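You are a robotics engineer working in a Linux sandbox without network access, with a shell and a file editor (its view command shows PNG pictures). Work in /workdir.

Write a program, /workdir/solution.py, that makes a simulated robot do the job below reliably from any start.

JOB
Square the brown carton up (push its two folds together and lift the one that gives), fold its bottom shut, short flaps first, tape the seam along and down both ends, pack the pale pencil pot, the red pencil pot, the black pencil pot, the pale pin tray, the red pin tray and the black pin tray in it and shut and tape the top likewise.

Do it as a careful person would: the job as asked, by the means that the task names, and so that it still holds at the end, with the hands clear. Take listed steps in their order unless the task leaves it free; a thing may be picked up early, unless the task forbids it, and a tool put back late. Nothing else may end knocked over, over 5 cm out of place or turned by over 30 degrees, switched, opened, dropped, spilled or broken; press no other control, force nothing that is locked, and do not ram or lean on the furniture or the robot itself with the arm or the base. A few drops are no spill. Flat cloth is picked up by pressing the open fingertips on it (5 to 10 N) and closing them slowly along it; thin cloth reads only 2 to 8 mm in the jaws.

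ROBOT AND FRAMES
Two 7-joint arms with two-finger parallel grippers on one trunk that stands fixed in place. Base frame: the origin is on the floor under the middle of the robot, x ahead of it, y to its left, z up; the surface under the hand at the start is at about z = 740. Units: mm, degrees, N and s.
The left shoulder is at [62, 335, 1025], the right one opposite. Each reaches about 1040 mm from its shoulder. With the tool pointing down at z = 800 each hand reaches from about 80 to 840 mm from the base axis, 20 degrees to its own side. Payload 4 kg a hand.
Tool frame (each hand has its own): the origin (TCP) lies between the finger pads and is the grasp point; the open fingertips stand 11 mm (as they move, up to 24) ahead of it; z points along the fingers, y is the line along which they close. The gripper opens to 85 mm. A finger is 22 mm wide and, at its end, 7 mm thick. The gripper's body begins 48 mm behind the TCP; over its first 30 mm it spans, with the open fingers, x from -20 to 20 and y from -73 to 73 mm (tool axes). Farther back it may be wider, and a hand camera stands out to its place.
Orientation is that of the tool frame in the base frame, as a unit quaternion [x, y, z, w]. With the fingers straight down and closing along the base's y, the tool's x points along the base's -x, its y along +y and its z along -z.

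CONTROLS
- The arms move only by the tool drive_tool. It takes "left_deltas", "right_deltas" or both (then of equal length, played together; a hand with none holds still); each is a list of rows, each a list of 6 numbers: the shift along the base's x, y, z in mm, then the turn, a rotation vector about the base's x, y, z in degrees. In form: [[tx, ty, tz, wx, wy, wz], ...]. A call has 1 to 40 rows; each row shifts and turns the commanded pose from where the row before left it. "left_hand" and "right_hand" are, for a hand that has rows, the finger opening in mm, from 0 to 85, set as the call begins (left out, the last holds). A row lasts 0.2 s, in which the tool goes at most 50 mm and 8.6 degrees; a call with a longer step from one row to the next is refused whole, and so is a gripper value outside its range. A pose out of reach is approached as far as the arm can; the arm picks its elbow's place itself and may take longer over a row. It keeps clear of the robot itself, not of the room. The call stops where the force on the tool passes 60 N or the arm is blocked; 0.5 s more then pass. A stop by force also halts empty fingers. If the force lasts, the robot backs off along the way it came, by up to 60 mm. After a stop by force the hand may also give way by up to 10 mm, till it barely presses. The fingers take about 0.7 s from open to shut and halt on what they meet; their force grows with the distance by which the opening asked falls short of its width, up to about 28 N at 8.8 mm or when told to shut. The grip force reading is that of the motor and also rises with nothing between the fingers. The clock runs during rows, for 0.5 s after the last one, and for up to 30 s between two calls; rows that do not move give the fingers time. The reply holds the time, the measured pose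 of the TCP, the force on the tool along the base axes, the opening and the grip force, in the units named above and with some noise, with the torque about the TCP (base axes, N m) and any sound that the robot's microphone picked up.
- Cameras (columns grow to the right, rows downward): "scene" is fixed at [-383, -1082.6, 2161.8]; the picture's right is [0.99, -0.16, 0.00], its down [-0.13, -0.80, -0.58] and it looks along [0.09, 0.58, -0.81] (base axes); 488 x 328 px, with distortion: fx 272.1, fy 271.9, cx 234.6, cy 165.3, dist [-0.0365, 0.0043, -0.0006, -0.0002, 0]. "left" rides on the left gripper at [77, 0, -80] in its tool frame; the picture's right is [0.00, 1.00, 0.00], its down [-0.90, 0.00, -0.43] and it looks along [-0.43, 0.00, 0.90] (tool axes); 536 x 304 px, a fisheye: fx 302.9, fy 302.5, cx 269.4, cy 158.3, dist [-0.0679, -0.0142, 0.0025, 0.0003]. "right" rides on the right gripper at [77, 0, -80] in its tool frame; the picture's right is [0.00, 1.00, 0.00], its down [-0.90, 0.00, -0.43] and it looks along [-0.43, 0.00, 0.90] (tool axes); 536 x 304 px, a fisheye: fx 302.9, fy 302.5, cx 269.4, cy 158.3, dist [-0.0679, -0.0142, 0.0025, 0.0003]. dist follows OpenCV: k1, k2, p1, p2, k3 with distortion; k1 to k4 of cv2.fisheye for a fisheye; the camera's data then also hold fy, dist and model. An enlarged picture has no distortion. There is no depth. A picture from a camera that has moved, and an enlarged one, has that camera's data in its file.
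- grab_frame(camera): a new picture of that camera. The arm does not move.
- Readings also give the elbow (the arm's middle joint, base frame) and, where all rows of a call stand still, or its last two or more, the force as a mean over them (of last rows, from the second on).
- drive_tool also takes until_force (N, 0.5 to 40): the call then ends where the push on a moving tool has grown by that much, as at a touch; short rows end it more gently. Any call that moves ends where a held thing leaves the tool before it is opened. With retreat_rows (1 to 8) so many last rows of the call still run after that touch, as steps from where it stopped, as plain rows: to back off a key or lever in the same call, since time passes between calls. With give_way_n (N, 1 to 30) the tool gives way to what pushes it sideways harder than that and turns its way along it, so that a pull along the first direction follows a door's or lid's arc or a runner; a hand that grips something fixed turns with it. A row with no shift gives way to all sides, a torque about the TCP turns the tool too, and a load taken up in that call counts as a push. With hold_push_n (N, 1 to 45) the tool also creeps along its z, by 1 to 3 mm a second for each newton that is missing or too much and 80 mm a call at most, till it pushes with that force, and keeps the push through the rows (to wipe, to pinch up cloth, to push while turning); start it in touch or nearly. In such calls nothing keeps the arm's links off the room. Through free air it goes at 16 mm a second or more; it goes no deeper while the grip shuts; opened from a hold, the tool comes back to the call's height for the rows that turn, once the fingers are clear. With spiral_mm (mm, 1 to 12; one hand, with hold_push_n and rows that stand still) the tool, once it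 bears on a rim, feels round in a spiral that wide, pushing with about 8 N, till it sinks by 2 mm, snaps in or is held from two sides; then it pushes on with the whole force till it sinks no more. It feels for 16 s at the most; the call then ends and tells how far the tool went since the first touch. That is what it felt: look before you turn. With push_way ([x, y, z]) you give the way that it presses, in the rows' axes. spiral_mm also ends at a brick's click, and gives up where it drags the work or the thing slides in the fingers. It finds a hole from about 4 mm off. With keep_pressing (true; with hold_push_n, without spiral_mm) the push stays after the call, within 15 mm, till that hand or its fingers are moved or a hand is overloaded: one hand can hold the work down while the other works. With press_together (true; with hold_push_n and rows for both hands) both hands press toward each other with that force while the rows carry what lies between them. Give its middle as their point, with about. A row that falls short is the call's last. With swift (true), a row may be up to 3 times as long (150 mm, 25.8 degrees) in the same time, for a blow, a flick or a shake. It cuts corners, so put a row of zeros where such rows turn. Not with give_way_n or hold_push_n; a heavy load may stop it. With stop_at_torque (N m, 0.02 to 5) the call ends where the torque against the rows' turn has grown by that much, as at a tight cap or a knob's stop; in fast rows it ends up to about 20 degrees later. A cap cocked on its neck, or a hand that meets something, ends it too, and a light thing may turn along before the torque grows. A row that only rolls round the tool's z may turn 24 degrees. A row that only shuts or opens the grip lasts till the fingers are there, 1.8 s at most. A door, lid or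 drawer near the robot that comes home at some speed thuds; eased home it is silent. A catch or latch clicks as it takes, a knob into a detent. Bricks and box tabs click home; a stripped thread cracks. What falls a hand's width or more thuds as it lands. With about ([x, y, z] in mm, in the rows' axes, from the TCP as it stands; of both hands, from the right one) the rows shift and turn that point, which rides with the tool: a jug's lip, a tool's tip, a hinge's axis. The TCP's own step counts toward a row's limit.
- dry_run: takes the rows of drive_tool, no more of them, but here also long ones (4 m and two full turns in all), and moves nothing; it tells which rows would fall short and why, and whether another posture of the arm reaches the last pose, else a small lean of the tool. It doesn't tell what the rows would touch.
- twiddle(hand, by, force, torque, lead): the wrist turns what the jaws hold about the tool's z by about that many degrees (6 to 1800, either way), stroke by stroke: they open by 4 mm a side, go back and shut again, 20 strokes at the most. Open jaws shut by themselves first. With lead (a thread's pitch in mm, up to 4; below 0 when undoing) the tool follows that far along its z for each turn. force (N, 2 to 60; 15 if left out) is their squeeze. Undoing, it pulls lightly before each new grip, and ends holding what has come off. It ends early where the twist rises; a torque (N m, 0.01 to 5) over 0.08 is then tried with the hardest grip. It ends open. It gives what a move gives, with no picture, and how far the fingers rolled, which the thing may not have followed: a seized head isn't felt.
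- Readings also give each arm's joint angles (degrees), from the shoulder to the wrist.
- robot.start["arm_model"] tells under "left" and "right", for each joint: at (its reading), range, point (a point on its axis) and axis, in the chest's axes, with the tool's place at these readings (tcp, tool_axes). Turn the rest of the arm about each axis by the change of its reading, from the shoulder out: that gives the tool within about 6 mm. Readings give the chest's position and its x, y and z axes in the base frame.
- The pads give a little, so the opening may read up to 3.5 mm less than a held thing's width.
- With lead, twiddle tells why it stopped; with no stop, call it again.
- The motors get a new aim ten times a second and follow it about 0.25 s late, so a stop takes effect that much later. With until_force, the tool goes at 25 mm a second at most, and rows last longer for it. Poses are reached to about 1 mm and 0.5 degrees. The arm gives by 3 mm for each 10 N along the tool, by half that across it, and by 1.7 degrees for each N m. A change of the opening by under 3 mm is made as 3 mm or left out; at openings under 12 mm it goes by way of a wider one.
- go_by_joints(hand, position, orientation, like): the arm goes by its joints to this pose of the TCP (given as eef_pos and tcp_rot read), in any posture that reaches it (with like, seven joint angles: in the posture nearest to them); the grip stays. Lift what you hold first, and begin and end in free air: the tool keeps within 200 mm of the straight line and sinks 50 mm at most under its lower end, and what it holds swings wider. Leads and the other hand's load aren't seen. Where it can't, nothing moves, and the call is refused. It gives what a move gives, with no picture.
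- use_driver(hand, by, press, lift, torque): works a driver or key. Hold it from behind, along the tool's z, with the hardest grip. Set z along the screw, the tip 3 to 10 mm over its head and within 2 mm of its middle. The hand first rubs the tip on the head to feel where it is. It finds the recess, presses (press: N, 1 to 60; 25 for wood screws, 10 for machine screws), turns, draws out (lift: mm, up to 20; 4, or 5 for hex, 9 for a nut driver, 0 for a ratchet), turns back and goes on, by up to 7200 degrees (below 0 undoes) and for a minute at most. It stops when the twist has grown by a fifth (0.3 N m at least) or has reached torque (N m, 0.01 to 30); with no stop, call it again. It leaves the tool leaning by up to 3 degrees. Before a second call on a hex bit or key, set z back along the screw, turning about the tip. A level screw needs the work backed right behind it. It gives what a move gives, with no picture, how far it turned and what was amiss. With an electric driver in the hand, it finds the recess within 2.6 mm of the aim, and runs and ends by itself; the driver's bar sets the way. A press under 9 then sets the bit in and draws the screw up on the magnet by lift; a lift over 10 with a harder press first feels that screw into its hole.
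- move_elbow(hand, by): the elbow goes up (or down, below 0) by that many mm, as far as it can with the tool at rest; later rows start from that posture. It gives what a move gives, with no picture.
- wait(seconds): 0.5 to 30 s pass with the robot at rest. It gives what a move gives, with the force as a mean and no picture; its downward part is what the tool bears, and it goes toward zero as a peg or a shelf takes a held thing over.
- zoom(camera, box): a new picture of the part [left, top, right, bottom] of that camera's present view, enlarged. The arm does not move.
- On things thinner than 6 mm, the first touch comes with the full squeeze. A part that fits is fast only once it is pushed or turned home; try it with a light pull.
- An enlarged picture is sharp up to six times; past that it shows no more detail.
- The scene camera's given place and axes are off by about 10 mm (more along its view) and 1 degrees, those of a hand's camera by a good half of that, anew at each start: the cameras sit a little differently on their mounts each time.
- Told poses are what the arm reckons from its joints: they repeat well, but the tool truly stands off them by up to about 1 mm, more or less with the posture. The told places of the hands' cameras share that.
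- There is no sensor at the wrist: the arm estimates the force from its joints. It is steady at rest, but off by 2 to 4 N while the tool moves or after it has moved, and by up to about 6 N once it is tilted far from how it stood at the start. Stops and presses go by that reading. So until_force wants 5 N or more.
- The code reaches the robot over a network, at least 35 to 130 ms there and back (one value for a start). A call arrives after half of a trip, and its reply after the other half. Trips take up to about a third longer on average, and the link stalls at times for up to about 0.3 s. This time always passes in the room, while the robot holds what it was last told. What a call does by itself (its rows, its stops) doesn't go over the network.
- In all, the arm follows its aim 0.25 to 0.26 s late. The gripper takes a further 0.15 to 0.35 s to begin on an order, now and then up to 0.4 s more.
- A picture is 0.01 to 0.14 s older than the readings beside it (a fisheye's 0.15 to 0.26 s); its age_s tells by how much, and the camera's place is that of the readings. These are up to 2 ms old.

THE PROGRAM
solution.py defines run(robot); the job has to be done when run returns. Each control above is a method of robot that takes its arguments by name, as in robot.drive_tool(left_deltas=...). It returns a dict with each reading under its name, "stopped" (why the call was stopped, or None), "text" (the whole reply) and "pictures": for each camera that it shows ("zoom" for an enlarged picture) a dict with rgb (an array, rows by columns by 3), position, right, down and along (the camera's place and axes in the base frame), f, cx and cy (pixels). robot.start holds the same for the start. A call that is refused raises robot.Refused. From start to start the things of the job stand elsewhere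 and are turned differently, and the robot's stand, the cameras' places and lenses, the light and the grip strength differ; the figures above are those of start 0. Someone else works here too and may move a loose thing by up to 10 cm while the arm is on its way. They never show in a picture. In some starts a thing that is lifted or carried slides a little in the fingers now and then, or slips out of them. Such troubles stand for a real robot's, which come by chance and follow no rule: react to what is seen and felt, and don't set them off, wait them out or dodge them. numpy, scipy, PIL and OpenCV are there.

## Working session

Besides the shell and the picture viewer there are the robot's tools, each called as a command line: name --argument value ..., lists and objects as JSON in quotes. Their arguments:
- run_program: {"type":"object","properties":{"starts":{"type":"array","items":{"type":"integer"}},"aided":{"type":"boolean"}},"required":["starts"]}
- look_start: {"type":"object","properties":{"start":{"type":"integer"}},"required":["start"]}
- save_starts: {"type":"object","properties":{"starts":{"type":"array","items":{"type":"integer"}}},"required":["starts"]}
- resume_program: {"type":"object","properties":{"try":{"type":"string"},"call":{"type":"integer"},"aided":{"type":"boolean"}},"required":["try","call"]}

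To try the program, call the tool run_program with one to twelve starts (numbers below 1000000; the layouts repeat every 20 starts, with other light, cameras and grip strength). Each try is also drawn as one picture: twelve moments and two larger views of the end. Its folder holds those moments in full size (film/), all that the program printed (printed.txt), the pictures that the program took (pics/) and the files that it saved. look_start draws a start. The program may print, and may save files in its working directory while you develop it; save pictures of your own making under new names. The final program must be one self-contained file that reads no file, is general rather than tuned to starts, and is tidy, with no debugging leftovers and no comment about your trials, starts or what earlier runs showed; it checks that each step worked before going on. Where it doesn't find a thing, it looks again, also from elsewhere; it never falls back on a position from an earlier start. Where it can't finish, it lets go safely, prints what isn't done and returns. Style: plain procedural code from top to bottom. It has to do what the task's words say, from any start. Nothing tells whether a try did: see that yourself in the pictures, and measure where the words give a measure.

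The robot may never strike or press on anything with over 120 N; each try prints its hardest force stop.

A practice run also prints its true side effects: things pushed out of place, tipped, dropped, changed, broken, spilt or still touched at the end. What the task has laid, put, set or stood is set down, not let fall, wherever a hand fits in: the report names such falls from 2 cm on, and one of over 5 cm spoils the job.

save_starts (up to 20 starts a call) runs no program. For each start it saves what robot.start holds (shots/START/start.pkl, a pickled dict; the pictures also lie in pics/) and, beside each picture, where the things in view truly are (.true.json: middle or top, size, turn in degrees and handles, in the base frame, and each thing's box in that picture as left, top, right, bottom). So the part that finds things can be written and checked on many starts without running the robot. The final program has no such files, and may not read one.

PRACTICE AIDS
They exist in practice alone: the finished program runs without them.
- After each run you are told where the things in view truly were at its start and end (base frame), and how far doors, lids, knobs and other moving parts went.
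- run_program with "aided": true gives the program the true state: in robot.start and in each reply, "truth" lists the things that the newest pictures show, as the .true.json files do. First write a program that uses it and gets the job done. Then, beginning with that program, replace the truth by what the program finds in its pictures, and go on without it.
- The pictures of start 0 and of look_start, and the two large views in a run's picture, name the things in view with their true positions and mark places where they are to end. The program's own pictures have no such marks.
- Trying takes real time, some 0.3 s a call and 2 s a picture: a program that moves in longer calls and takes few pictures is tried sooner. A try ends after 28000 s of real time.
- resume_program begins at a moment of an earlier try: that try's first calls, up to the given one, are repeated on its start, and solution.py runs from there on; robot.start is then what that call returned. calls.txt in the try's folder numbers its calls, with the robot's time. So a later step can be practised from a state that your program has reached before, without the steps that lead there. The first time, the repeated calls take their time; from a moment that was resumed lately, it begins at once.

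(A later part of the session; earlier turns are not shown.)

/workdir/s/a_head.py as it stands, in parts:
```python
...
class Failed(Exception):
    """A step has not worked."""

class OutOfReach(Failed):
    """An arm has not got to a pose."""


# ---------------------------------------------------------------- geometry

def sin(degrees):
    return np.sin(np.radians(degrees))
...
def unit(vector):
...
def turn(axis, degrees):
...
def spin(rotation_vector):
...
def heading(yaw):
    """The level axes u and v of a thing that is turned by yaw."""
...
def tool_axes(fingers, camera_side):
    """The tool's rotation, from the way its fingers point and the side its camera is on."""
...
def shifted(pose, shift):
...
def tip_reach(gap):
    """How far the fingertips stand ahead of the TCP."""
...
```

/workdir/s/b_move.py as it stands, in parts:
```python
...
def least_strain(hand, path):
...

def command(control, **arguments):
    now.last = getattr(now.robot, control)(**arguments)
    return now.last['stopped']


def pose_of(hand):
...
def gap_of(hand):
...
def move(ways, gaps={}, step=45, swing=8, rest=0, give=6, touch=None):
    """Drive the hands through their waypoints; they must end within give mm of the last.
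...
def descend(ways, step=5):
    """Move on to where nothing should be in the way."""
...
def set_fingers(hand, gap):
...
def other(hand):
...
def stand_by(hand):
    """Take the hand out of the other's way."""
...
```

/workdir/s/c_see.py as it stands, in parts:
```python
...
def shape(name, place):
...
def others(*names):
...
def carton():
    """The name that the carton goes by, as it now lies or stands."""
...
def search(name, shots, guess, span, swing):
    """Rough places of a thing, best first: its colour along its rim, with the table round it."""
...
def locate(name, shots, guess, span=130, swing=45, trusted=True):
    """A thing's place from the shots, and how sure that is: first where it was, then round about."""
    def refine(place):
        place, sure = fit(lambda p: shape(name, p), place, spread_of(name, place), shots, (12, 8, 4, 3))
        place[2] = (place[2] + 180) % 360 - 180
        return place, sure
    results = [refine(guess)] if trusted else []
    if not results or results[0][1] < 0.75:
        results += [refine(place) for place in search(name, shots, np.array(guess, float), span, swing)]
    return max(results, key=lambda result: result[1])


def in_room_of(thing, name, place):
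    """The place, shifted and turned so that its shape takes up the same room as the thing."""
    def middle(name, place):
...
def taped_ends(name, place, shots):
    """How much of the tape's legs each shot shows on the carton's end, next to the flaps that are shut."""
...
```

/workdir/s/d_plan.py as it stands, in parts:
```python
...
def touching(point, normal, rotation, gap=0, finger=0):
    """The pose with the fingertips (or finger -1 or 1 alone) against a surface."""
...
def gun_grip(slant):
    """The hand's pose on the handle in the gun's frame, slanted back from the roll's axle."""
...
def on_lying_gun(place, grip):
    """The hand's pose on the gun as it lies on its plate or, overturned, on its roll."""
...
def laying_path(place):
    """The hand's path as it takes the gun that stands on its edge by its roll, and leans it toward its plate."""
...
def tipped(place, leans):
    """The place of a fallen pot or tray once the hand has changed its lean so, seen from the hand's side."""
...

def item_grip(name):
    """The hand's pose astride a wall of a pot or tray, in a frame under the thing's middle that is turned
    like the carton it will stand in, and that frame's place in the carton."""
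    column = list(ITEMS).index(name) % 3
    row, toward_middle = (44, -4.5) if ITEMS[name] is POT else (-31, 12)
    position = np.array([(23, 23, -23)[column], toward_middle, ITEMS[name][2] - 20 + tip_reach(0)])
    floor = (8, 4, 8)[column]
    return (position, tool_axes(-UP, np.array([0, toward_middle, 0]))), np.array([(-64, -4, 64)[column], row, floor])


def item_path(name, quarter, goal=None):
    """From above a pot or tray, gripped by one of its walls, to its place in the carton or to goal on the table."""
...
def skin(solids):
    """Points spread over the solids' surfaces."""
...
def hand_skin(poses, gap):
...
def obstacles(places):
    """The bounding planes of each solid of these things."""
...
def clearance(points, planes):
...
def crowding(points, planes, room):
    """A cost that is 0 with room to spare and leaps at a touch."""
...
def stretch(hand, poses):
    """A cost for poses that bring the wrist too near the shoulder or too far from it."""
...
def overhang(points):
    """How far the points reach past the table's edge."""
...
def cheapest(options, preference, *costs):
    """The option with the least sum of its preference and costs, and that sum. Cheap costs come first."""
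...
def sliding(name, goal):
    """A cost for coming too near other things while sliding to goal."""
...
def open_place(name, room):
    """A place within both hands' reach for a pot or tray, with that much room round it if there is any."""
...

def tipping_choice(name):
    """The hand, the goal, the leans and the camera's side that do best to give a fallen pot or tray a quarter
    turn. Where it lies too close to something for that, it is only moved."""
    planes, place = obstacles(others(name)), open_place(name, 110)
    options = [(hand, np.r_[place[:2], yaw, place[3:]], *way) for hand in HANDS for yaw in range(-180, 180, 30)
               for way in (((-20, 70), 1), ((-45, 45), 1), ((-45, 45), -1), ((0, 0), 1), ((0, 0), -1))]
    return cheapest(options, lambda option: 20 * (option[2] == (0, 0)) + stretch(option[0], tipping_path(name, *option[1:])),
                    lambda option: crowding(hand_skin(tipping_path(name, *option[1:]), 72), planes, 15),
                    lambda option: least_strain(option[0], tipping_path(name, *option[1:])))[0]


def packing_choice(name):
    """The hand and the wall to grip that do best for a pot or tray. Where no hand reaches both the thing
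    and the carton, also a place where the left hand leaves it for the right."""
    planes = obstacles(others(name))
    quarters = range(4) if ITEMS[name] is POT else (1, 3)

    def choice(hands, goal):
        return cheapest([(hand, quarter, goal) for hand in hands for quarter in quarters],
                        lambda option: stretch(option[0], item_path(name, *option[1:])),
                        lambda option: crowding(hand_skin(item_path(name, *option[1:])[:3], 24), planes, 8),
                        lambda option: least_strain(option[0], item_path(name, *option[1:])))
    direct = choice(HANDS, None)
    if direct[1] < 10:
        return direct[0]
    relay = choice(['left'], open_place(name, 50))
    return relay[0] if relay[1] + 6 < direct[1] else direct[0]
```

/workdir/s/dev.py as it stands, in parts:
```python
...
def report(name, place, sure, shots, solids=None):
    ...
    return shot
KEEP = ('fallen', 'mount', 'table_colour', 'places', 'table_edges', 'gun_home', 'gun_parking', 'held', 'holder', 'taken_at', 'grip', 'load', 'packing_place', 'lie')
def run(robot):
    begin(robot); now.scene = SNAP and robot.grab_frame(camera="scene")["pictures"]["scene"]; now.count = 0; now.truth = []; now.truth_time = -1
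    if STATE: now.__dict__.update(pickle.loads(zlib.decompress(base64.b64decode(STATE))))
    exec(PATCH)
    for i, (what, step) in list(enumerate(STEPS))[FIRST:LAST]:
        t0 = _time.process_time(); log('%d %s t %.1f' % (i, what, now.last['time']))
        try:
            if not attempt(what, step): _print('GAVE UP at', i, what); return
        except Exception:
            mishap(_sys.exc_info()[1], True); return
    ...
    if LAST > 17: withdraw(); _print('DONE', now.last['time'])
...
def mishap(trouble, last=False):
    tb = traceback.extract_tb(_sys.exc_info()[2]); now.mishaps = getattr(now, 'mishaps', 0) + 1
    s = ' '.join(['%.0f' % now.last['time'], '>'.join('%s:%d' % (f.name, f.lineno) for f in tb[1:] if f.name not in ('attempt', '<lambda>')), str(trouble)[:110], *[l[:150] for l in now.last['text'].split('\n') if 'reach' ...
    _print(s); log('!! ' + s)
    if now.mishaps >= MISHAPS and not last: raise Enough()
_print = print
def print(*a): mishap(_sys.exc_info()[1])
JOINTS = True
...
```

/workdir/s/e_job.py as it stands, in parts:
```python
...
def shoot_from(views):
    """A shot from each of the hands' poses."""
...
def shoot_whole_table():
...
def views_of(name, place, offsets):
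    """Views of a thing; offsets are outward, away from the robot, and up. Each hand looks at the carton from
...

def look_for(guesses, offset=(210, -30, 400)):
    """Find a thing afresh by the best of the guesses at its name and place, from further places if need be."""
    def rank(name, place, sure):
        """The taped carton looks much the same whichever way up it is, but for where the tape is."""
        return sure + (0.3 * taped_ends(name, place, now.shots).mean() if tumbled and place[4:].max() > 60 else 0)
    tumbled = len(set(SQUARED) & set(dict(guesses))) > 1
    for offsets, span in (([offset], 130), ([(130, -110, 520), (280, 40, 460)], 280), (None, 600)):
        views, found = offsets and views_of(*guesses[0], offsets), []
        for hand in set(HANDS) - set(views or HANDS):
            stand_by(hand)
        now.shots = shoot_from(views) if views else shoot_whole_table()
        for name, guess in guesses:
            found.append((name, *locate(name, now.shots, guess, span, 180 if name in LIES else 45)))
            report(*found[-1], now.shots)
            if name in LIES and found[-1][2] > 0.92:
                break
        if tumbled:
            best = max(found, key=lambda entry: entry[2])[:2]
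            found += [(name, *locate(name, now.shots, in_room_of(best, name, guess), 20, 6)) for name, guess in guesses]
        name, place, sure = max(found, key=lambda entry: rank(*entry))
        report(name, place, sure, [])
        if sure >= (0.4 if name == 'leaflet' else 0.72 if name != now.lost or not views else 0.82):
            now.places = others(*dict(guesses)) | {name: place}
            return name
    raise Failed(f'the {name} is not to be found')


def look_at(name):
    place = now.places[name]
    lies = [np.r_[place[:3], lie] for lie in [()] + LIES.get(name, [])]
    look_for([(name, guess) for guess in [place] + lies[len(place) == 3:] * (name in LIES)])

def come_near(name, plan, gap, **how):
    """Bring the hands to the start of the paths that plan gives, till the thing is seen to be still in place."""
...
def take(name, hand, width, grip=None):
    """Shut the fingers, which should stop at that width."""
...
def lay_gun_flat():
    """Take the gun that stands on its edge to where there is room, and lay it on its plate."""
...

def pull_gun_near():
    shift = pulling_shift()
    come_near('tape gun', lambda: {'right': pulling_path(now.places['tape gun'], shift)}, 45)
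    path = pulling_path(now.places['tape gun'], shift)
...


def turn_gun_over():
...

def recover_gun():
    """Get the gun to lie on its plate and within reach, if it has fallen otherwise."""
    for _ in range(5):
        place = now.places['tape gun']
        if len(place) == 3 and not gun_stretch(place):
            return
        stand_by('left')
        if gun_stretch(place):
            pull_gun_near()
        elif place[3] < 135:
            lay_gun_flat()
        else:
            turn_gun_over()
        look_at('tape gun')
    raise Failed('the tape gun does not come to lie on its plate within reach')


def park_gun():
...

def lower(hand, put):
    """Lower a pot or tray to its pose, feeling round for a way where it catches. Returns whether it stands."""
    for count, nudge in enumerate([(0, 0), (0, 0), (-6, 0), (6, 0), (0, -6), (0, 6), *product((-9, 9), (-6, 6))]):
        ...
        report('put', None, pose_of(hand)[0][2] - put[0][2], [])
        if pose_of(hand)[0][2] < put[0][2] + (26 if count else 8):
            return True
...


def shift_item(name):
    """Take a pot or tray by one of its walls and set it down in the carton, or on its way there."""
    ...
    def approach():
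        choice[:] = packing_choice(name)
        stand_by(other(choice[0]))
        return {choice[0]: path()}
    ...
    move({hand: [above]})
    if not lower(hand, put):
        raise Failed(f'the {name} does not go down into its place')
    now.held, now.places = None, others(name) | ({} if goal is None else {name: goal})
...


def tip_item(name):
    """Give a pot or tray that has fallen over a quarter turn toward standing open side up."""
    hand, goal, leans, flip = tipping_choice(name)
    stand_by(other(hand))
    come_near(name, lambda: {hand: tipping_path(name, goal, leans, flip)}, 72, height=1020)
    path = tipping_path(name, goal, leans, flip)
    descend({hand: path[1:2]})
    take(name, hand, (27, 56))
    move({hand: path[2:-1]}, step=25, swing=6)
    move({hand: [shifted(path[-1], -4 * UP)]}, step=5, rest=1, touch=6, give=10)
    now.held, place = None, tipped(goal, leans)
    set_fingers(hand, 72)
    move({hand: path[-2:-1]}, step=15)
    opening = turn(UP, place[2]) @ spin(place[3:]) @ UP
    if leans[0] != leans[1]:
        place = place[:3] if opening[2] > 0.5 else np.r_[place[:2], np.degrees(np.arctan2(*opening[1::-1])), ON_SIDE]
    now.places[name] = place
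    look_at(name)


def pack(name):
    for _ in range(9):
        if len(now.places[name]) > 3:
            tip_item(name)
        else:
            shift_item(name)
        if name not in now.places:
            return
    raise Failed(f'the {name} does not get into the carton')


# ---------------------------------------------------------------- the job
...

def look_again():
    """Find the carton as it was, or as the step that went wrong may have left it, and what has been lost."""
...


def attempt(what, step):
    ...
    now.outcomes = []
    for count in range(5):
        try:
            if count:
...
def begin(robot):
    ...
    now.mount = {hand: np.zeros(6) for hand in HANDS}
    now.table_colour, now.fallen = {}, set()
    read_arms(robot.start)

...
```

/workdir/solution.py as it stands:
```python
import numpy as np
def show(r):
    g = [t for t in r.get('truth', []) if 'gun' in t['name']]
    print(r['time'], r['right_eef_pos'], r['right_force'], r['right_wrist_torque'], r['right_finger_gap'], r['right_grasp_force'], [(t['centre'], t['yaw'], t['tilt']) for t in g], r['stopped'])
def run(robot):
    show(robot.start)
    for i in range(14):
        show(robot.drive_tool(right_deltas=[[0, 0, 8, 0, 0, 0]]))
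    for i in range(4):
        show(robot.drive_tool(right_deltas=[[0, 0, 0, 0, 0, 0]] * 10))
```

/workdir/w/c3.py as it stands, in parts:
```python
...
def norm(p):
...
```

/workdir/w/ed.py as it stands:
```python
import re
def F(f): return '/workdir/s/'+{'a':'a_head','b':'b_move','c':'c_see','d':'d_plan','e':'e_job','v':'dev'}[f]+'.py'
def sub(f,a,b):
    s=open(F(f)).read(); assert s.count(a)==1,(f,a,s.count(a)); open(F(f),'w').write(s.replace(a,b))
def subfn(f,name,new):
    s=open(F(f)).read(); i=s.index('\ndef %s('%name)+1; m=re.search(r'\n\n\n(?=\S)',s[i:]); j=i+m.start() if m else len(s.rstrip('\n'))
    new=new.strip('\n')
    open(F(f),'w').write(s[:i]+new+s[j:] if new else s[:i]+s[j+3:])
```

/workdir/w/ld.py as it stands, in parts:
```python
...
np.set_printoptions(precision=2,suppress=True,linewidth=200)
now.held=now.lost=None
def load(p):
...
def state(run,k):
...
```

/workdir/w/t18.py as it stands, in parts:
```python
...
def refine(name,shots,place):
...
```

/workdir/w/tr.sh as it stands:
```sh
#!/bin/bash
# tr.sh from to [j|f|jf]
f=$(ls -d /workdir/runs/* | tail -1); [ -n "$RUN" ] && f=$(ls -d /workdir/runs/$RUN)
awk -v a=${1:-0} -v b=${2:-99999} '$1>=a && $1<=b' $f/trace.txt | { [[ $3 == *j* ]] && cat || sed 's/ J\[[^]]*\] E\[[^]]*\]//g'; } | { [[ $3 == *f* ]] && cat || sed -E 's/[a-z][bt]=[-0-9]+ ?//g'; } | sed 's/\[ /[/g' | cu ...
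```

```bash
cd /workdir/w; cat > e30.py <<'E'
from ed import *
# ---- looking
subfn('e','look_for','''
def look_for(guesses, offset=(210, -30, 400)):
    """Find a thing afresh by the best of the guesses at its name and place. If need be look from further places,
    at the whole table, and once more at the likeliest spot."""
    def rank(name, place, sure):
        """The taped carton looks much the same whichever way up it is, but for where the tape is."""
        return sure + (0.3 * taped_ends(name, place, now.shots).mean() if tumbled and place[4:].max() > 60 else 0)
    tumbled, around, likeliest = len(set(SQUARED) & set(dict(guesses))) > 1, [(130, -110, 520), (280, 40, 460)], (0, None)
    for offsets, span, needed in (([offset], 130, 0.72), (around, 280, 0.72), (None, 600, 0.72), (around, 90, SURE)):
        if needed == SURE:
            guesses = [(name, np.r_[likeliest[1][:3], guess[3:]]) for name, guess in guesses]
        views, found = offsets and views_of(*guesses[0], offsets), []
        for hand in set(HANDS) - set(views or HANDS):
            stand_by(hand)
        now.shots = shoot_from(views) if views else shoot_whole_table()
        for name, guess in guesses:
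            found.append((name, *locate(name, now.shots, guess, span, 180 if name in LIES else 45)))
            report(*found[-1], now.shots)
            if name in LIES and found[-1][2] > 0.92:
                break
        if tumbled:
            best = max(found, key=lambda entry: entry[2])[:2]
            found += [(name, *locate(name, now.shots, in_room_of(best, name, guess), 20, 6)) for name, guess in guesses]
        name, place, sure = max(found, key=lambda entry: rank(*entry))
        report(name, place, sure, [])
        if sure >= (0.4 if name == 'leaflet' else 0.82 if name == now.lost and name in ITEMS else needed):
            now.places = others(*dict(guesses)) | {name: place}
            return name
        likeliest = max((sure + (0 if views else 0.15), place), likeliest, key=lambda entry: entry[0])
    raise NotFound(f'the {name} is not to be found')
''')
sub('a','''class OutOfReach(Failed):
    """An arm has not got to a pose."""
''','''class OutOfReach(Failed):
    """An arm has not got to a pose."""


class NotFound(Failed):
    """The pictures do not show a thing."""
''')
sub('c','''        results += [refine(place) for place in search(name, shots, np.array(guess, float), span, swing)]
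    return''','''        results += [refine(place) for place in search(name, shots, np.array(guess, float), span, swing)]
    best, sure = max(results, key=lambda result: result[1])
    if name == 'tape gun' and len(guess) > 3 and 0.3 < sure < 0.72:     # on its edge, the search mistakes its two ends
        results += [refine(np.r_[best[:2] + length * heading(best[2])[0][:2], best[2] + half_turn, best[3:]])
                    for length in (-40, 0, 40) for half_turn in (0, 180)]
    return''')
sub('e',"for count in range(5):\n        try:","for count in range(9):\n        try:")

# ---- pulling the gun
subfn('d','pulling_path','''
def pulling_path(place, shift, swerve):
    """The hand's path as two outstretched fingertips drag the gun by the top of its roll."""
    roll = shape('tape gun', place)[0]
    spot = np.r_[roll.mean(0)[:2], roll[:, 2].max()]
    way = turn(UP, swerve) @ unit((spot - SHOULDER['right']) * [1, 1, 0])
    pose = touching(spot, UP, tool_axes(way - UP, UP), 45)
    return [shifted(pose, 100 * UP - 40 * way)] + [shifted(pose, share * shift + rise * UP)
                                                   for share, rise in ((0, 15), (0, -7), (1, -7), (1, 60))]
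''')
subfn('d','gun_stretch','''
def gun_hindrance(place):
    """The cost of taking the gun from above: of reaching for it, and of what stands in the hand's way."""
    on_edge = len(place) > 3 and place[3] < 135
    pose = laying_path(place)[1] if on_edge else on_lying_gun(place, gun_grip(0))
    hand = hand_skin([shifted(pose, rise * UP) for rise in (0, 40, 80)], 85 if on_edge else 45)
    return stretch('right', [shifted(pose, 110 * UP)]) + 50 * (clearance(hand, obstacles(others('tape gun'))) < 1)
''')
subfn('d','pulling_shift','''
def pulling_choice():
    """The least shift that brings the gun to where it can be taken, and the hand's way to come at it."""
    def goal(shift):
        return np.r_[place[:2] + shift[:2], place[2:]]
    place, planes = now.places['tape gun'], obstacles(others('tape gun'))
    shift = cheapest([length * heading(yaw)[0] for length in (60, 90, 120, 160, 200) for yaw in range(0, 360, 15)],
                     lambda shift: np.linalg.norm(shift) / 40,
                     lambda shift: (max(0, overhang(skin(shape('tape gun', goal(shift)))) + 10) / 5) ** 2,
                     lambda shift: gun_hindrance(goal(0.6 * shift)), lambda shift: sliding('tape gun', goal(shift)))[0]
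    return shift, cheapest(range(-90, 151, 30),
                           lambda swerve: abs(swerve) / 60 + stretch('right', pulling_path(place, shift, swerve)),
                           lambda swerve: crowding(hand_skin(pulling_path(place, shift, swerve), 45), planes, 20),
                           lambda swerve: least_strain('right', pulling_path(place, shift, swerve)))[0]
''')
subfn('e','pull_gun_near','''
def pull_gun_clear():
    shift, swerve = pulling_choice()
    come_near('tape gun', lambda: {'right': pulling_path(now.places['tape gun'], shift, swerve)}, 45)
    path = pulling_path(now.places['tape gun'], shift, swerve)
    descend({'right': path[1:2]}, 10)
    move({'right': path[2:]}, step=6, give=20)
    now.places['tape gun'] = np.r_[now.places['tape gun'][:2] + shift[:2], now.places['tape gun'][2:]]
''')
subfn('e','recover_gun','''
def recover_gun():
    """Get the gun to lie on its plate where it can be taken, if it has fallen otherwise."""
    for _ in range(6):
        place = now.places['tape gun']
        if len(place) == 3 and not gun_hindrance(place):
            return
        stand_by('left')
        if gun_hindrance(place):
            pull_gun_clear()
        elif place[3] < 135:
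            lay_gun_flat()
        else:
            turn_gun_over()
        look_at('tape gun')
    raise Failed('the tape gun does not come to lie on its plate within reach')
''')

# ---- moving an item aside
subfn('d','tipping_path','''
def tipping_path(name, goal, leans, flip, quarter):
    """From above a fallen pot or tray, gripped across it, to goal. On the way the hand's lean may change
    so that the side that lay ahead comes on top."""
    def pose(place, lean):
        u = heading(place[2] + 90 * quarter)[0]
        fingers = u * sin(lean) - UP * cos(lean)
        return shape(name, place)[0].mean(0) - 15 * fingers, tool_axes(fingers, flip * (u * cos(lean) + UP * sin(lean)))
    pick, put = pose(now.places[name], leans[0]), pose(tipped(goal, leans), leans[1])
    back = shifted(pick, -45 * pick[1][:, 2])
    above = shifted(back, UP * (110 + pick[0][2] - back[0][2]))
    return [above, back, pick, back, above, shifted(put, 110 * UP), put]


def width_of(name, quarter):
    """A pot's or tray's width, as it lies, between the fingers of tipping_path."""
    return np.ptp(shape(name, now.places[name])[0] @ heading(now.places[name][2] + 90 * quarter)[1])
''')
subfn('d','tipping_choice','''
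def tipping_choice(name):
    """The hand and the path's values that do best to give a fallen pot or tray a quarter turn, and their cost.
    Where it stands, or lies too close to something for that, it is only moved."""
    def path(option):
        return tipping_path(name, *option[1:])

    def preference(option):
        width, leans = width_of(name, option[4]), option[2]
        return (leans[0] == leans[1]) * (20 + abs(leans[0]) / 25 + 8 * (width > 75)) + stretch(option[0], path(option))
    planes, place = obstacles(others(name)), open_place(name, 110)
    ways = [((lean, lean), flip, quarter) for lean in (0, 25, -25, 50, -50) for flip in (1, -1) for quarter in (0, 1)]
    options = [(hand, place, *way) for hand in HANDS for way in ways]
    if len(place) > 3:
        options += [(hand, np.r_[place[:2], yaw, place[3:]], *way, 0) for hand in HANDS for yaw in range(-180, 180, 30)
                    for way in (((-20, 70), 1), ((-45, 45), 1), ((-45, 45), -1))]
    return cheapest(options, preference,
                    lambda option: crowding(hand_skin(path(option), min(85, width_of(name, option[4]) + 18)), planes, 15),
                    lambda option: least_strain(option[0], path(option)))
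''')
sub('d','''    """The hand and the wall to grip that do best for a pot or tray. Where no hand reaches both the thing
    and the carton, also a place where the left hand leaves it for the right."""''','''    """The hand and the wall to grip that do best for a pot or tray, and their cost. Where no hand reaches both
    the thing and the carton, the choice also holds a place where the left hand leaves it for the right."""''')
sub('d','''        return direct[0]
    relay = choice(['left'], open_place(name, 50))
    return relay[0] if relay[1] + 6 < direct[1] else direct[0]''','''        return direct
    relay = choice(['left'], open_place(name, 50))
    return relay if relay[1] + 6 < direct[1] else direct


def hemmed_in(name):
    """Whether a standing pot or tray has to be moved aside before a hand gets at one of its walls."""
    cost = packing_choice(name)[1]
    return cost > 45 and tipping_choice(name)[1] < cost''')
sub('e',"choice[:] = packing_choice(name)\n","choice[:] = packing_choice(name)[0]\n")
subfn('e','tip_item','''
def tip_item(name):
    """Take a pot or tray out into the open. If it has fallen over, give it a quarter turn toward standing."""
    hand, goal, leans, flip, quarter = tipping_choice(name)[0]
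    width = width_of(name, quarter)
    gap = round(min(85, width + 18))
    stand_by(other(hand))
    come_near(name, lambda: {hand: tipping_path(name, goal, leans, flip, quarter)}, gap, height=1020)
    path = tipping_path(name, goal, leans, flip, quarter)
    descend({hand: path[1:3]})
    take(name, hand, (width - 7, width + 4))
    move({hand: path[3:-1]}, step=25, swing=6)
    move({hand: [shifted(path[-1], -4 * UP)]}, step=5, rest=1, touch=6, give=10)
    now.held, place = None, tipped(goal, leans)
    set_fingers(hand, gap)
    move({hand: path[-2:-1]}, step=15)
    if leans[0] != leans[1]:
        opening = turn(UP, place[2]) @ spin(place[3:]) @ UP
        place = place[:3] if opening[2] > 0.5 else np.r_[place[:2], np.degrees(np.arctan2(*opening[1::-1])), ON_SIDE]
    now.places[name] = place
    look_at(name)
''')
sub('e',"        if len(now.places[name]) > 3:\n            tip_item","        if len(now.places[name]) > 3 or hemmed_in(name):\n            tip_item")
E
python3 e30.py; cat lint.py; python3 lint.py
```

```text
import ast,builtins,re
src=''.join(open(f'/workdir/s/{f}.py').read() for f in ('a_head','b_move','c_see','d_plan','e_job'))
t=ast.parse(src); defined=set(dir(builtins))|{'report'}
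for n in ast.walk(t):
    if isinstance(n,(ast.FunctionDef,ast.ClassDef)): defined.add(n.name)
    elif isinstance(n,ast.arg): defined.add(n.arg)
    elif isinstance(n,ast.Name) and isinstance(n.ctx,ast.Store): defined.add(n.id)
    elif isinstance(n,ast.alias): defined.add((n.asname or n.name).split('.')[0])
    elif isinstance(n,ast.ExceptHandler) and n.name: defined.add(n.name)
used={n.id for n in ast.walk(t) if isinstance(n,ast.Name) and isinstance(n.ctx,ast.Load)}
print('undefined',used-defined)
print('unused',[n.name for n in t.body if isinstance(n,ast.FunctionDef) and n.name not in used],[x.id for n in t.body if isinstance(n,ast.Assign) for tt in n.targets for x in ast.walk(tt) if isinstance(x,ast.Name) and x.id not in used])
print('long',[(i+1,len(l)) for i,l in enumerate(src.splitlines()) if len(l)>125], len(src.splitlines()))
sig={n.name:n for n in t.body if isinstance(n,ast.FunctionDef)}
for n in ast.walk(t):
    if isinstance(n,ast.Call) and isinstance(n.func,ast.Name) and n.func.id in sig:
        a=sig[n.func.id].args
        if any(isinstance(x,ast.Starred) for x in n.args) or a.vararg or any(k.arg is None for k in n.keywords): continue
        names=[x.arg for x in a.args]; need=len(names)-len(a.defaults)
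        if len(n.args)>len(names) or len(n.args)+sum(k.arg in names[:need] for k in n.keywords)<need or (not a.kwarg and any(k.arg not in names for k in n.keywords)): print('call',n.func.id,n.lineno)
undefined set()
unused ['run'] []
long [(236, 126), (1073, 126), (1288, 126), (1754, 126)] 1979
```

```bash
cd /workdir/w; cat > e31.py <<'E'
from ed import *
sub('d',"for lean in (0, 25, -25, 50, -50)","for lean in (0, 25, -25, 45, -45)")
subfn('d','item_grip','''
def item_grip(name):
    """The hand's pose astride a wall of a pot or tray, in a frame under the thing's middle that is turned
    like the carton it will stand in, and that frame's place in the carton: pots in a row at the far wall,
    trays at the near one. Each time its place is found blocked, a thing is given the next."""
    near, column = divmod((list(ITEMS).index(name) + now.blocked.count(name)) % 6, 3)
    row, toward_middle = np.multiply((44, -4.5) if ITEMS[name] is POT else (31, -12), -1 if near else 1)
    position = np.array([(23, 23, -23)[column], toward_middle, ITEMS[name][2] - 20 + tip_reach(0)])
    floor = (8, 4, 8)[column]
    return (position, tool_axes(-UP, np.array([0, toward_middle, 0]))), np.array([(-64, -4, 64)[column], row, floor])
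''')
sub('e','''def lower(hand, put):
    """Lower a pot or tray to its pose, feeling round for a way where it catches. Returns whether it stands."""''',
'''def lower(hand, put, leeway):
    """Lower a pot or tray to its pose, or within the leeway of it, feeling round for a way where it catches.
    Returns whether it stands."""''')
sub('e',"put[0][2] + (26 if count else 8)","put[0][2] + (leeway if count else 8)")
sub('e','''    if not lower(hand, put):
        raise''','''    if not lower(hand, put, 56 if now.untidy and ITEMS[name] is TRAY else 26):
        now.blocked += [name] * now.untidy
        raise''')
subfn('e','pack','''
def pack(name):
    for _ in range(9):
        if name not in now.places:
            return
        if len(now.places[name]) > 3 or hemmed_in(name):
            tip_item(name)
        else:
            shift_item(name)
    raise Failed(f'the {name} does not get into the carton')
''')
subfn('e','look_again','''
def look_for_lost():
    """Find what has been lost. A pot or tray that was lost over the carton and is nowhere else lies in it."""
    name, place = now.lost, now.places[now.lost]
    now.fallen.add(name)
    now.places[name] = np.r_[(place[:2] + now.lost_at[:2]) / 2, place[2]]
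    try:
        look_at(name)
    except NotFound:
        if name not in ITEMS or np.linalg.norm(now.lost_at[:2] - now.places[carton()][:2]) > 220:
            raise
        print(f'The {name} is not on the table; it is taken to have fallen into the carton')
        now.places, now.untidy = others(name), True
    now.lost = None


def look_again():
    """Find the carton as it was, or as the step that went wrong may have left it, and what has been lost."""
    look_for([(carton(), now.places[carton()])] + now.outcomes)
    if now.lost:
        look_for_lost()
    recover_gun()
''')
sub('e',"    now.table_colour, now.fallen = {}, set()\n","    now.table_colour, now.fallen, now.blocked, now.untidy = {}, set(), [], False\n")
sub('v',"KEEP = ('fallen',","KEEP = ('blocked', 'untidy', 'fallen',")
E
python3 e31.py; python3 lint.py; sed -i 's/^now.held=now.lost=None/now.held=now.lost=None; now.blocked=[]; now.untidy=False/' ld.py
cat > t19.py <<'E'
from ld import *
import os
for run in sorted(glob.glob('/workdir/runs/083_*')):
    r=os.path.basename(run)
    if not os.path.exists(run+'/state08.txt'): continue
    state(r,8); out=[]
    for name in ITEMS:
        out.append(round(float(packing_choice(name)[1]),1)); now.places=others(name)
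    hs=[]
    for k in (2,5,15):
        if os.path.exists(run+'/state%02d.txt'%k): state(r,k); hs.append(round(gun_hindrance(now.places['tape gun']),1))
    print(r,out,hs,flush=True)
state('083_start70',10); now.places['black pencil pot']=np.array([423.3,-182.1,-19.3]); t=time.time()
print(packing_choice('black pencil pot'),tipping_choice('black pencil pot'),time.time()-t)
E
OMP_NUM_THREADS=1 python3 t19.py
```

```text
undefined set()
unused ['run'] []
long [(236, 126), (1074, 126), (1289, 126), (1755, 126)] 1993
083_start64 [4.7, 0.4, 0.4, 3.2, 4.8, 2.8] [np.float64(0.0), np.float64(0.0), np.float64(0.0)]
083_start65 [0.3, 0.4, 5.1, 2.0, 1.3, 0.5] [np.float64(0.0), np.float64(0.0), np.float64(0.0)]
083_start66 [0.5, 0.5, 1.9, 0.9, 3.0, 4.6] [np.float64(0.0), np.float64(0.0), np.float64(0.0)]
083_start67 [7.7, 0.5, 1.2, 1.0, 2.7, 0.7] [np.float64(0.0), np.float64(0.0), np.float64(0.0)]
083_start69 [0.4, 1.8, 0.7, 1.1, 2.3, 0.4] [np.float64(0.0), np.float64(0.0), np.float64(0.0)]
083_start70 [2.3, 6.1, 0.4, 0.7, 0.9, 1.3] [np.float64(0.0), np.float64(0.0)]
083_start72 [1.6, 2.1, 0.8, 0.5, 0.5, 0.8] [np.float64(0.0), np.float64(0.0), np.float64(0.0)]
083_start73 [2.7, 0.4, 0.4, 1.2, 0.6, 0.7] [np.float64(0.0), np.float64(0.0), np.float64(0.0)]
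083_start76 [1.2, 2.3, 1.5, 0.7, 4.7, 1.0] [np.float64(0.0), np.float64(0.0), np.float64(0.0)]
083_start77 [1.9, 3.5, 0.8, 4.1, 3.8, 0.9] [np.float64(0.0), np.float64(0.0), np.float64(0.0)]
083_start78 [1.0, 0.6, 1.1, 2.4, 0.8, 0.9] [np.float64(0.0), np.float64(0.0), np.float64(0.0)]
(('right', 0, None), np.float64(64.48903823818952)) (('right', array([420. , -80. , -19.3]), (-25, -25), 1, 1), np.float64(21.763803695091323)) 0.4669458866119385
```

```bash
cd /workdir/w; cat > e32.py <<'E'
from ed import *
sub('v','''def command(control, **arguments):
    try: stopped''','''DROPS = {}
def inject(control, arguments):
    """Practice only: open the fingers in mid carry, to rehearse the recovery."""
    f = _sys._getframe(3); key = now.holder + '_deltas' if now.held else None
    if control != 'drive_tool' or key not in arguments or f.f_code.co_name not in ('carry_gun', 'shift_item') or len(arguments[key]) < 10 or 'until_force' in arguments: return
    if not hasattr(now, 'rng'): now.rng = np.random.default_rng(int(abs(now.robot.start['left_eef_pos'][0] * 1000 + now.robot.start['right_eef_pos'][1] * 10)) + int(now.robot.start['pictures'].get('scene', {'rgb': np.zeros(1)})['rgb'].sum()))
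    tag = now.step; ps = DROPS.get(tag, [])
    if not ps or getattr(now, 'seen_take', None) is now.taken_at: return
    now.seen_take = now.taken_at; p = ps.pop(0)
    if now.rng.random() > p: return
    rows = arguments[key]; gun = now.held == 'tape gun'
    k = int(now.rng.integers(4, min(len(rows) - 2, 30))) if gun else int(now.rng.integers(2, max(3, len(rows) - 5)) if now.rng.random() < 0.5 else now.rng.integers(max(2, len(rows) - 14), len(rows) - 2))
    _command(control, **{key: rows[:k]}); at = pose_of(now.holder)[0]
    _command(control, **{key: (rows[k:] + [[0] * 6] * 5)[:4], now.holder + '_hand': round(gap_of(now.holder) + 14)})
    _command(control, **{key: [[0] * 6] * 7, now.holder + '_hand': 0})
    log('  INJECT %s row %d of %d at %s' % (now.held, k, len(rows), at.round()))
    return 'left the tool'
def command(control, **arguments):
    if DROPS and (stopped := inject(control, arguments)): return stopped
    try: stopped''')
sub('v',"        t0 = _time.process_time();","        now.step = i; t0 = _time.process_time();")
sub('v',"    tb = traceback.extract_tb(_sys.exc_info()[2]); now","    if trouble is None: return\n    tb = traceback.extract_tb(_sys.exc_info()[2]); now")
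sub('v',"def print(*a): mishap(_sys.exc_info()[1])","def print(*a): mishap(_sys.exc_info()[1]) if a[0].startswith('Trouble') else (_print(*a), log('!! ' + a[0]))")
E
python3 e32.py; cd ..; MISHAPS=6 PATCH="now.lost='black pencil pot'; now.lost_at=np.array([436,-221,1021.]); now.outcomes=[]; withdraw(); look_again()" python3 w/mk.py 12 083_start70 10
```

```text
/workdir/runs/083_start70 time 761.3
288 761.3 s drive_tool
```

resume_program --try "083_start70" --call 315 --aided true

```text
start 70: the program ran to its end; ended at 1087 s after 123 calls; force stops 0; side effects: none; picture: runs/085_start70/film.png
truly, at the start (base frame, mm): pale pencil pot middle [387.0, 217.0, 775.0], turned -5.0 degrees; brown carton inside top [384.0, -63.0, 823.0], turned -89.0 degrees; red pencil pot middle [470.0, 246.0, 775.0], turned 85.0 degrees; black pencil pot middle [471.0, 387.0, 775.0], turned 67.0 degrees; pale pin tray middle [631.0, 229.0, 757.0], turned -2.0 degrees; red pin tray middle [367.0, 352.0, 757.0], turned -110.0 degrees; black pin tray middle [411.0, 92.0, 757.0], turned -179.0 degrees; brown carton left wall middle [425.0, -32.0, 748.0], turned to 2.0 degrees (shut 90.0, open 0.0); brown carton left top flap middle [510.0, -30.0, 748.0], turned to 0.0 degrees (shut 90.0, open 0.0); brown carton front top flap middle [515.0, -60.0, 742.0], turned to 0.0 degrees (shut 90.0, open 0.0); brown carton left bottom flap middle [341.0, -34.0, 748.0], turned to 0.0 degrees (shut 90.0, open 0.0); brown carton front bottom flap middle [337.0, -64.0, 742.0], turned to 0.0 degrees (shut 90.0, open 0.0); brown carton back wall middle [429.0, -222.0, 751.0], turned to 178.0 degrees (shut 90.0, open 0.0); brown carton back top flap middle [518.0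, -220.0, 751.0], turned to 0.0 degrees (shut 90.0, open 0.0); leaflet middle [737.0, -88.0, 873.0], turned -94.0 degrees; brown carton back bottom flap middle [340.0, -224.0, 751.0], turned to 0.0 degrees (shut 90.0, open 0.0)
truly, at the end (base frame, mm): brown carton middle [498.0, -338.0, 790.0], turned -91.0 degrees; pale pencil pot middle [461.0, -274.0, 782.0], turned -1.0 degrees; brown carton inside top [416.0, -337.0, 748.0], turned -91.0 degrees; red pencil pot middle [461.0, -334.0, 778.0], turned 90.0 degrees; black pencil pot middle [460.0, -402.0, 782.0], turned -91.0 degrees; pale pin tray middle [387.0, -274.0, 764.0], turned -1.0 degrees; red pin tray middle [367.0, 352.0, 757.0], turned -110.0 degrees; black pin tray middle [335.0, 132.0, 757.0], turned -178.0 degrees; brown carton left top flap middle [417.0, -227.0, 875.0], turned to 0.0 degrees (shut 90.0, open 0.0); brown carton back top flap middle [324.0, -339.0, 878.0], turned to -13.7 degrees (shut 90.0, open 0.0); brown carton front top flap middle [511.0, -339.0, 877.0], turned to -18.9 degrees (shut 90.0, open 0.0); brown carton right top flap middle [415.0, -451.0, 875.0], turned to -0.0 degrees (shut 90.0, open 0.0); brown carton left wall middle [417.0, -227.0, 790.0], turned to 88.9 degrees (shut 90.0, open 0.0); brown carton back wall middle [334.0, -339.0, 790.0], turned to 91.1 degrees (shut 90.0, open 0.0); brown carton left bottom flap middle [417.0, -268.0, 745.0], turned to 89.7 degrees (shut 90.0, open 0.0); brown carton back bottom flap middle [375.0, -340.0, 742.0], turned to 89.9 degrees (shut 90.0, open 0.0)
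truly, parts that move: brown carton left wall turns from 90 (shut) to 0 (open) degrees: 2 at the start, 2 to 134.4 on the way, 88.9 at the end; brown carton left top flap turns from 90 (shut) to 0 (open) degrees: 0 at the start, 0 to 0 on the way, 0 at the end; brown carton front top flap turns from 90 (shut) to 0 (open) degrees: 0 at the start, -42.5 to 2.4 on the way, -18.9 at the end; brown carton left bottom flap turns from 90 (shut) to 0 (open) degrees: 0 at the start, 0 to 93 on the way, 89.7 at the end; brown carton front bottom flap turns from 90 (shut) to 0 (open) degrees: 0 at the start, 0 to 90.4 on the way, 90 at the end; brown carton back wall turns from 90 (shut) to 0 (open) degrees: 178 at the start, 45.6 to 178 on the way, 91.1 at the end; brown carton back top flap turns from 90 (shut) to 0 (open) degrees: 0 at the start, -33.1 to 2.2 on the way, -13.7 at the end; brown carton back bottom flap turns from 90 (shut) to 0 (open) degrees: 0 at the start, -3.2 to 90.3 on the way, 89.9 at the end
878 pack:1878>tip_item:1861>move:296>move:293>check_hold:266 the black pencil pot has slipped out of the fingers
```

```bash
cd /workdir; cut -c1-150 runs/085_start70/log.txt; RUN=085_start70 w/tr.sh 866 960 | cut -c1-170 | grep -v -E "stand_by|withdraw|shoot_from"
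```

```text
  844 upright carton [ 416 -338  -91   -1    1    0  -13  -17   90   90   90   90] 0.99 err [0.6 0.8 0. ] rb=90 lt=0 rt=-0 bt=-14 ft=-19 lw=89
  844 upright carton [ 416 -338  -91   -1    1    0  -13  -17   90   90   90   90] 0.99 err [0.6 0.8 0. ] rb=90 lt=0 rt=-0 bt=-14 ft=-19 lw=89
  851 black pencil pot [332.1 131.1 -89. ] 0.56 err [-91.9 312.1  20. ]
  851 black pencil pot [321.3 130.5   1.6   0.   90.    0. ] 0.94 err [-102.7  311.5   20.6]
  851 black pencil pot [321.3 130.5   1.6   0.   90.    0. ] 0.94 err [-102.7  311.5   20.6]
10 pack the black pencil pot t 851.4
  861 black pencil pot [326.4 131.6  -3.2   0.   90.    0. ] 0.49 err [-97.6 312.6  15.8]
!! 878 pack:1878>tip_item:1861>move:296>move:293>check_hold:266 the black pencil pot has slipped out of the fingers
  904 upright carton [ 416 -338  -91   -1    0    1  -13  -17   90   90   90   90] 0.99 err [0.7 0.5 0. ] lb=90 lt=0 rt=-0 bt=-14 ft=-19 lw=89
  904 upright carton [ 416 -338  -91   -1    0    1  -13  -17   90   90   90   90] 0.99 err [0.7 0.5 0. ] lb=90 lt=0 rt=-0 bt=-14 ft=-19 lw=89
  911 black pencil pot [ 326.   123.3 -178.5] 0.56 err [-98.  304.3  20.5]
  911 black pencil pot [ 332.7  127.8 -178.4   -0.    90.    -0. ] 0.61 err [-91.3 308.8  20.6]
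  911 black pencil pot [ 332.7  127.8 -178.4   -0.    90.    -0. ] 0.61 err [-91.3 308.8  20.6]
  918 black pencil pot [ 423.9 -181.9 -109.2] 0.97 err [-0.1 -0.9 -0.2]
  918 black pencil pot [ 423.9 -181.9 -109.2] 0.97 err [-0.1 -0.9 -0.2]
  930 black pencil pot [ 423.5 -182.6 -108.4] 1.00 err [-0.5 -1.6  0.6]
  960 black pencil pot [ 420.4  -78.6 -109.5] 1.00 err [0.4 0.4 0.5]
  960 black pencil pot [ 420.4  -78.6 -109.5] 1.00 err [0.4 0.4 0.5]
  965 black pencil pot [ 420.7  -79.  -109.1] 1.00 err [0.7 0.  0.9]
  967 black pencil pot [ 420.   -79.4 -109.2] 1.00 err [ 0.  -0.4  0.8]
  979 upright carton [ 414 -342  -90   -1   -1    2  -13  -19   90   90   90   90] 0.99 err [-1.6 -3.1  0. ] rb=90 ft=-19 rt=-0 bt=-14 lt=0 lw=89
  991 put  -1.00 F [ 0.8 -0.4  0. ] [-0.8 -0.3  3.7]
11 pack the pale pin tray t 996.9
  1023 pale pin tray [630.3 229.4  -2.5] 1.00 err [-0.7  0.4 -0.5]
  1024 pale pin tray [631.1 229.7  -2.5] 1.00 err [ 0.1  0.7 -0.5]
  1040 put  0.80 F [ 1.5 -0.6  1.2] [-0.6 -1.5 -0.2]
  1058 pale pin tray [420.5 -20.5  -2.2] 1.00 err [-0.5 -0.5 -0.2]
  1060 pale pin tray [420.2 -20.7  -2.3] 1.00 err [-0.8 -0.7 -0.3]
  1070 upright carton [ 416 -337  -90   -1    2    0  -15  -14   90   90   90   90] 0.91 err [0.2 1.6 0. ] lb=90 lt=0 bt=-14 ft=-19 rt=-0 lw=89
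  1082 put  -0.30 F [ 0.7  0.6 -1.1] [-1.1 -1.   1.6]
867.7 tip_item:8 L[327 132 781] F[2 1 2] g71 |lw=89 [498 -338 790] y-91 t90
870.2 take:3 L[327 132 781] F[2 1 2] g52 |lw=89 [498 -338 790] y-91 t90
871.9 tip_item:10 L[346 123 892] F[-1 0 0] g41 R[339 -699 1100] F[-1 -1 -1] g85 |lw=89 [498 -338 790] y-91 t90 [424 -181 775] y71 t0 STOP stopped in row 7 (left hand): th
877.7 tip_item:10 L[428 -48 890] F[-1 1 0] g0 |lw=89 [498 -338 790] y-91 t90 [424 -181 775] y71 t0
885.9 go_by_joints:3 R[340 -700 1100] F[0 0 -1] g85 |lw=89 [498 -338 790] y-91 t90
900.8 go_by_joints:3 L[354 -176 1107] F[1 -1 -1] g0 |lw=89 [498 -338 790] y-91 t90
925.5 come_near:4 R[341 -700 1100] F[0 -1 0] g85 |[498 -338 790] y-91 t90
929.6 come_near:4 R[433 -159 898] F[0 -1 -1] g70 |lw=89 [498 -338 790] y-91 t90
935.1 tip_item:8 R[424 -176 789] F[0 -2 0] g70 |lw=89 [498 -338 790] y-91 t90
937.6 take:3 R[425 -176 789] F[0 -2 0] g52 |lw=89 [498 -338 790] y-91 t90
940.0 tip_item:10 R[421 -73 899] F[1 -3 -1] g52 |lw=89 [498 -338 790] y-91 t90 [419 -78 885] y70 t0
945.4 tip_item:11 L[340 700 1099] F[1 -1 0] g85 R[422 -74 789] F[0 -1 1] g52 |lw=89 [498 -338 790] y-91 t90 [420 -79 775] y70 t0 STOP stopped in row 24 (right hand): the 
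948.1 tip_item:13 R[422 -74 789] F[0 -1 0] g70 |lw=89 [498 -338 790] y-91 t90
950.2 tip_item:14 R[422 -74 898] F[0 -1 -2] g70 |lw=89 [498 -338 790] y-91 t90
958.2 go_by_joints:3 R[356 -94 1094] F[0 -1 0] g70 |lw=89 [498 -338 790] y-91 t90
```

```bash
cd /workdir; python3 - <<'E'
import pickle,glob,numpy as np
last=None
for f in sorted(glob.glob('runs/083_start70/v*.pkl')):
    name,place,sh,_,_,truth=pickle.load(open(f,'rb'))
    for t in truth:
        if t['name']=='black pin tray':
            c=np.round(t['centre']).tolist()
            if c!=last: print(f,name,c,t['yaw']); last=c
E
grep -nE "^(8|9|10) " runs/083_start70/log.txt; sed -n 95,120p runs/083_start70/log.txt | cut -c1-120
```

```text
runs/083_start70/v001.pkl tape gun [411.0, 92.0, 757.0] -179.0
runs/083_start70/v007.pkl flat carton [339.0, 122.0, 757.0] -178.0
runs/083_start70/v007.pkl flat carton [319.0, 130.0, 757.0] -178.0
102:8 pack the pale pencil pot t 619.7
107:9 pack the red pencil pot t 673.9
119:10 pack the black pencil pot t 761.3
  576 inverted carton [ 423 -339  -91   -1   90   90   87   87    0    0   -2   -1] 0.91 err [ 1.2  0.6 79. ] rb=90 rt=-
  576 upright carton [ 422 -338  -91   -1    1    0    1    1   90   90   90   90] 0.97 err [0.7 1.2 0. ] rb=90 rt=-0 lt
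7 open its top t 576.4
  603 upright carton [ 420 -339  -91    0    0    1    1   -1   90   90   90   90] 0.98 err [-1.   0.2  0. ] fb=90 ft=0 
  620 upright carton [ 416 -338  -91   -1    1    1  -13  -17   90   90   90   90] 0.99 err [0.7 0.9 0. ] lb=90 lt=0 rt=
  620 upright carton [ 416 -338  -91   -1    1    1  -13  -17   90   90   90   90] 0.99 err [0.7 0.9 0. ] lb=90 lt=0 rt=
  620 upright carton [ 416 -338  -91   -1   -1   -3  -14  -19   90   90   90   90] 0.00 err [0.7 0.9 0. ] lb=90 lt=0 rt=
8 pack the pale pencil pot t 619.7
  644 pale pencil pot [386.  215.3  -5.6] 1.00 err [-1.  -1.7 -0.6]
  645 pale pencil pot [386.4 216.   -5.3] 1.00 err [-0.6 -1.  -0.3]
  656 upright carton [ 416 -337  -91   -1    2    0  -14  -15   90   90   90   90] 0.99 err [0.8 1.5 0. ] lb=90 ft=-19 l
  668 put  5.80 F [ 0.5 -0.8  0. ] [-0.4 -0.3  0.4]
9 pack the red pencil pot t 673.9
  679 red pencil pot [469.  244.1  -5.8] 1.00 err [-1.  -1.9 -0.8]
  680 red pencil pot [468.7 245.3  -5. ] 1.00 err [-1.3 -0.7 -0. ]
!! 689 pack:1829>shift_item:1790>move:289>check_hold:262 the red pencil pot has slipped out of the fingers heard: thud
  712 upright carton [ 416 -338  -91   -1    1    1  -13  -17   90   90   90   90] 0.98 err [0.8 0.9 0. ] rb=90 rt=-0 lt
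  712 upright carton [ 416 -338  -91   -1    1    1  -13  -17   90   90   90   90] 0.98 err [0.8 0.9 0. ] rb=90 rt=-0 lt
  720 red pencil pot [452.7  16.1 174.8] 1.00 err [ 0.7  0.1 -0.2]
  720 red pencil pot [452.7  16.1 174.8] 1.00 err [ 0.7  0.1 -0.2]
  732 red pencil pot [451.5  15.1 175. ] 1.00 err [-0.5 -0.9 -0. ]
  733 red pencil pot [451.9  15.2 174.7] 1.00 err [-0.1 -0.8 -0.3]
  744 upright carton [ 414 -341  -90   -1    1    1  -13  -16   90   90   90   90] 0.96 err [-1.8 -2.1  0. ] fb=90 ft=-1
  756 put  -0.90 F [-0.2 -1.2  0.4] [ 0.6 -1.4  1.4]
10 pack the black pencil pot t 761.3
  778 black pencil pot [470.6 386.5  66.7] 1.00 err [-0.4 -0.5 -0.3]
```

```bash
cd /workdir/w; cat > e33.py <<'E'
from ed import *
sub('e','''    tumbled, around, likeliest = len(set(SQUARED) & set(dict(guesses))) > 1, [(130, -110, 520), (280, 40, 460)], (0, None)
    for offsets, span, needed in (([offset], 130, 0.72), (around, 280, 0.72), (None, 600, 0.72), (around, 90, SURE)):
''','''    tumbled, around, likeliest = len(set(SQUARED) & set(dict(guesses))) > 1, [(130, -110, 520), (280, 40, 460)], (0, None)
    first = [(110, -70, 400), (270, 0, 380)] if guesses[0][0] == now.lost else [offset]
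    for offsets, span, needed in ((first, 130, 0.72), (around, 280, 0.72), (None, 600, 0.72), (around, 90, SURE)):
''')
sub('e','''    now.places[name] = np.r_[(place[:2] + now.lost_at[:2]) / 2, place[2]]
''','''    back = (place[:2] - now.lost_at[:2]) / 2
    now.places[name] = np.r_[now.lost_at[:2] + back / max(1, np.linalg.norm(back) / 70), place[2]]
''')
E
python3 e33.py; python3 lint.py; cd ..; MISHAPS=22 PATCH="DROPS.update({5:[1],8:[.4],9:[.4],10:[.4],11:[.4],12:[.4],13:[.4],15:[1]})" python3 w/mk.py 18
```

```text
undefined set()
unused ['run'] []
long [(236, 126), (1074, 126), (1289, 126), (1756, 126)] 1995
```

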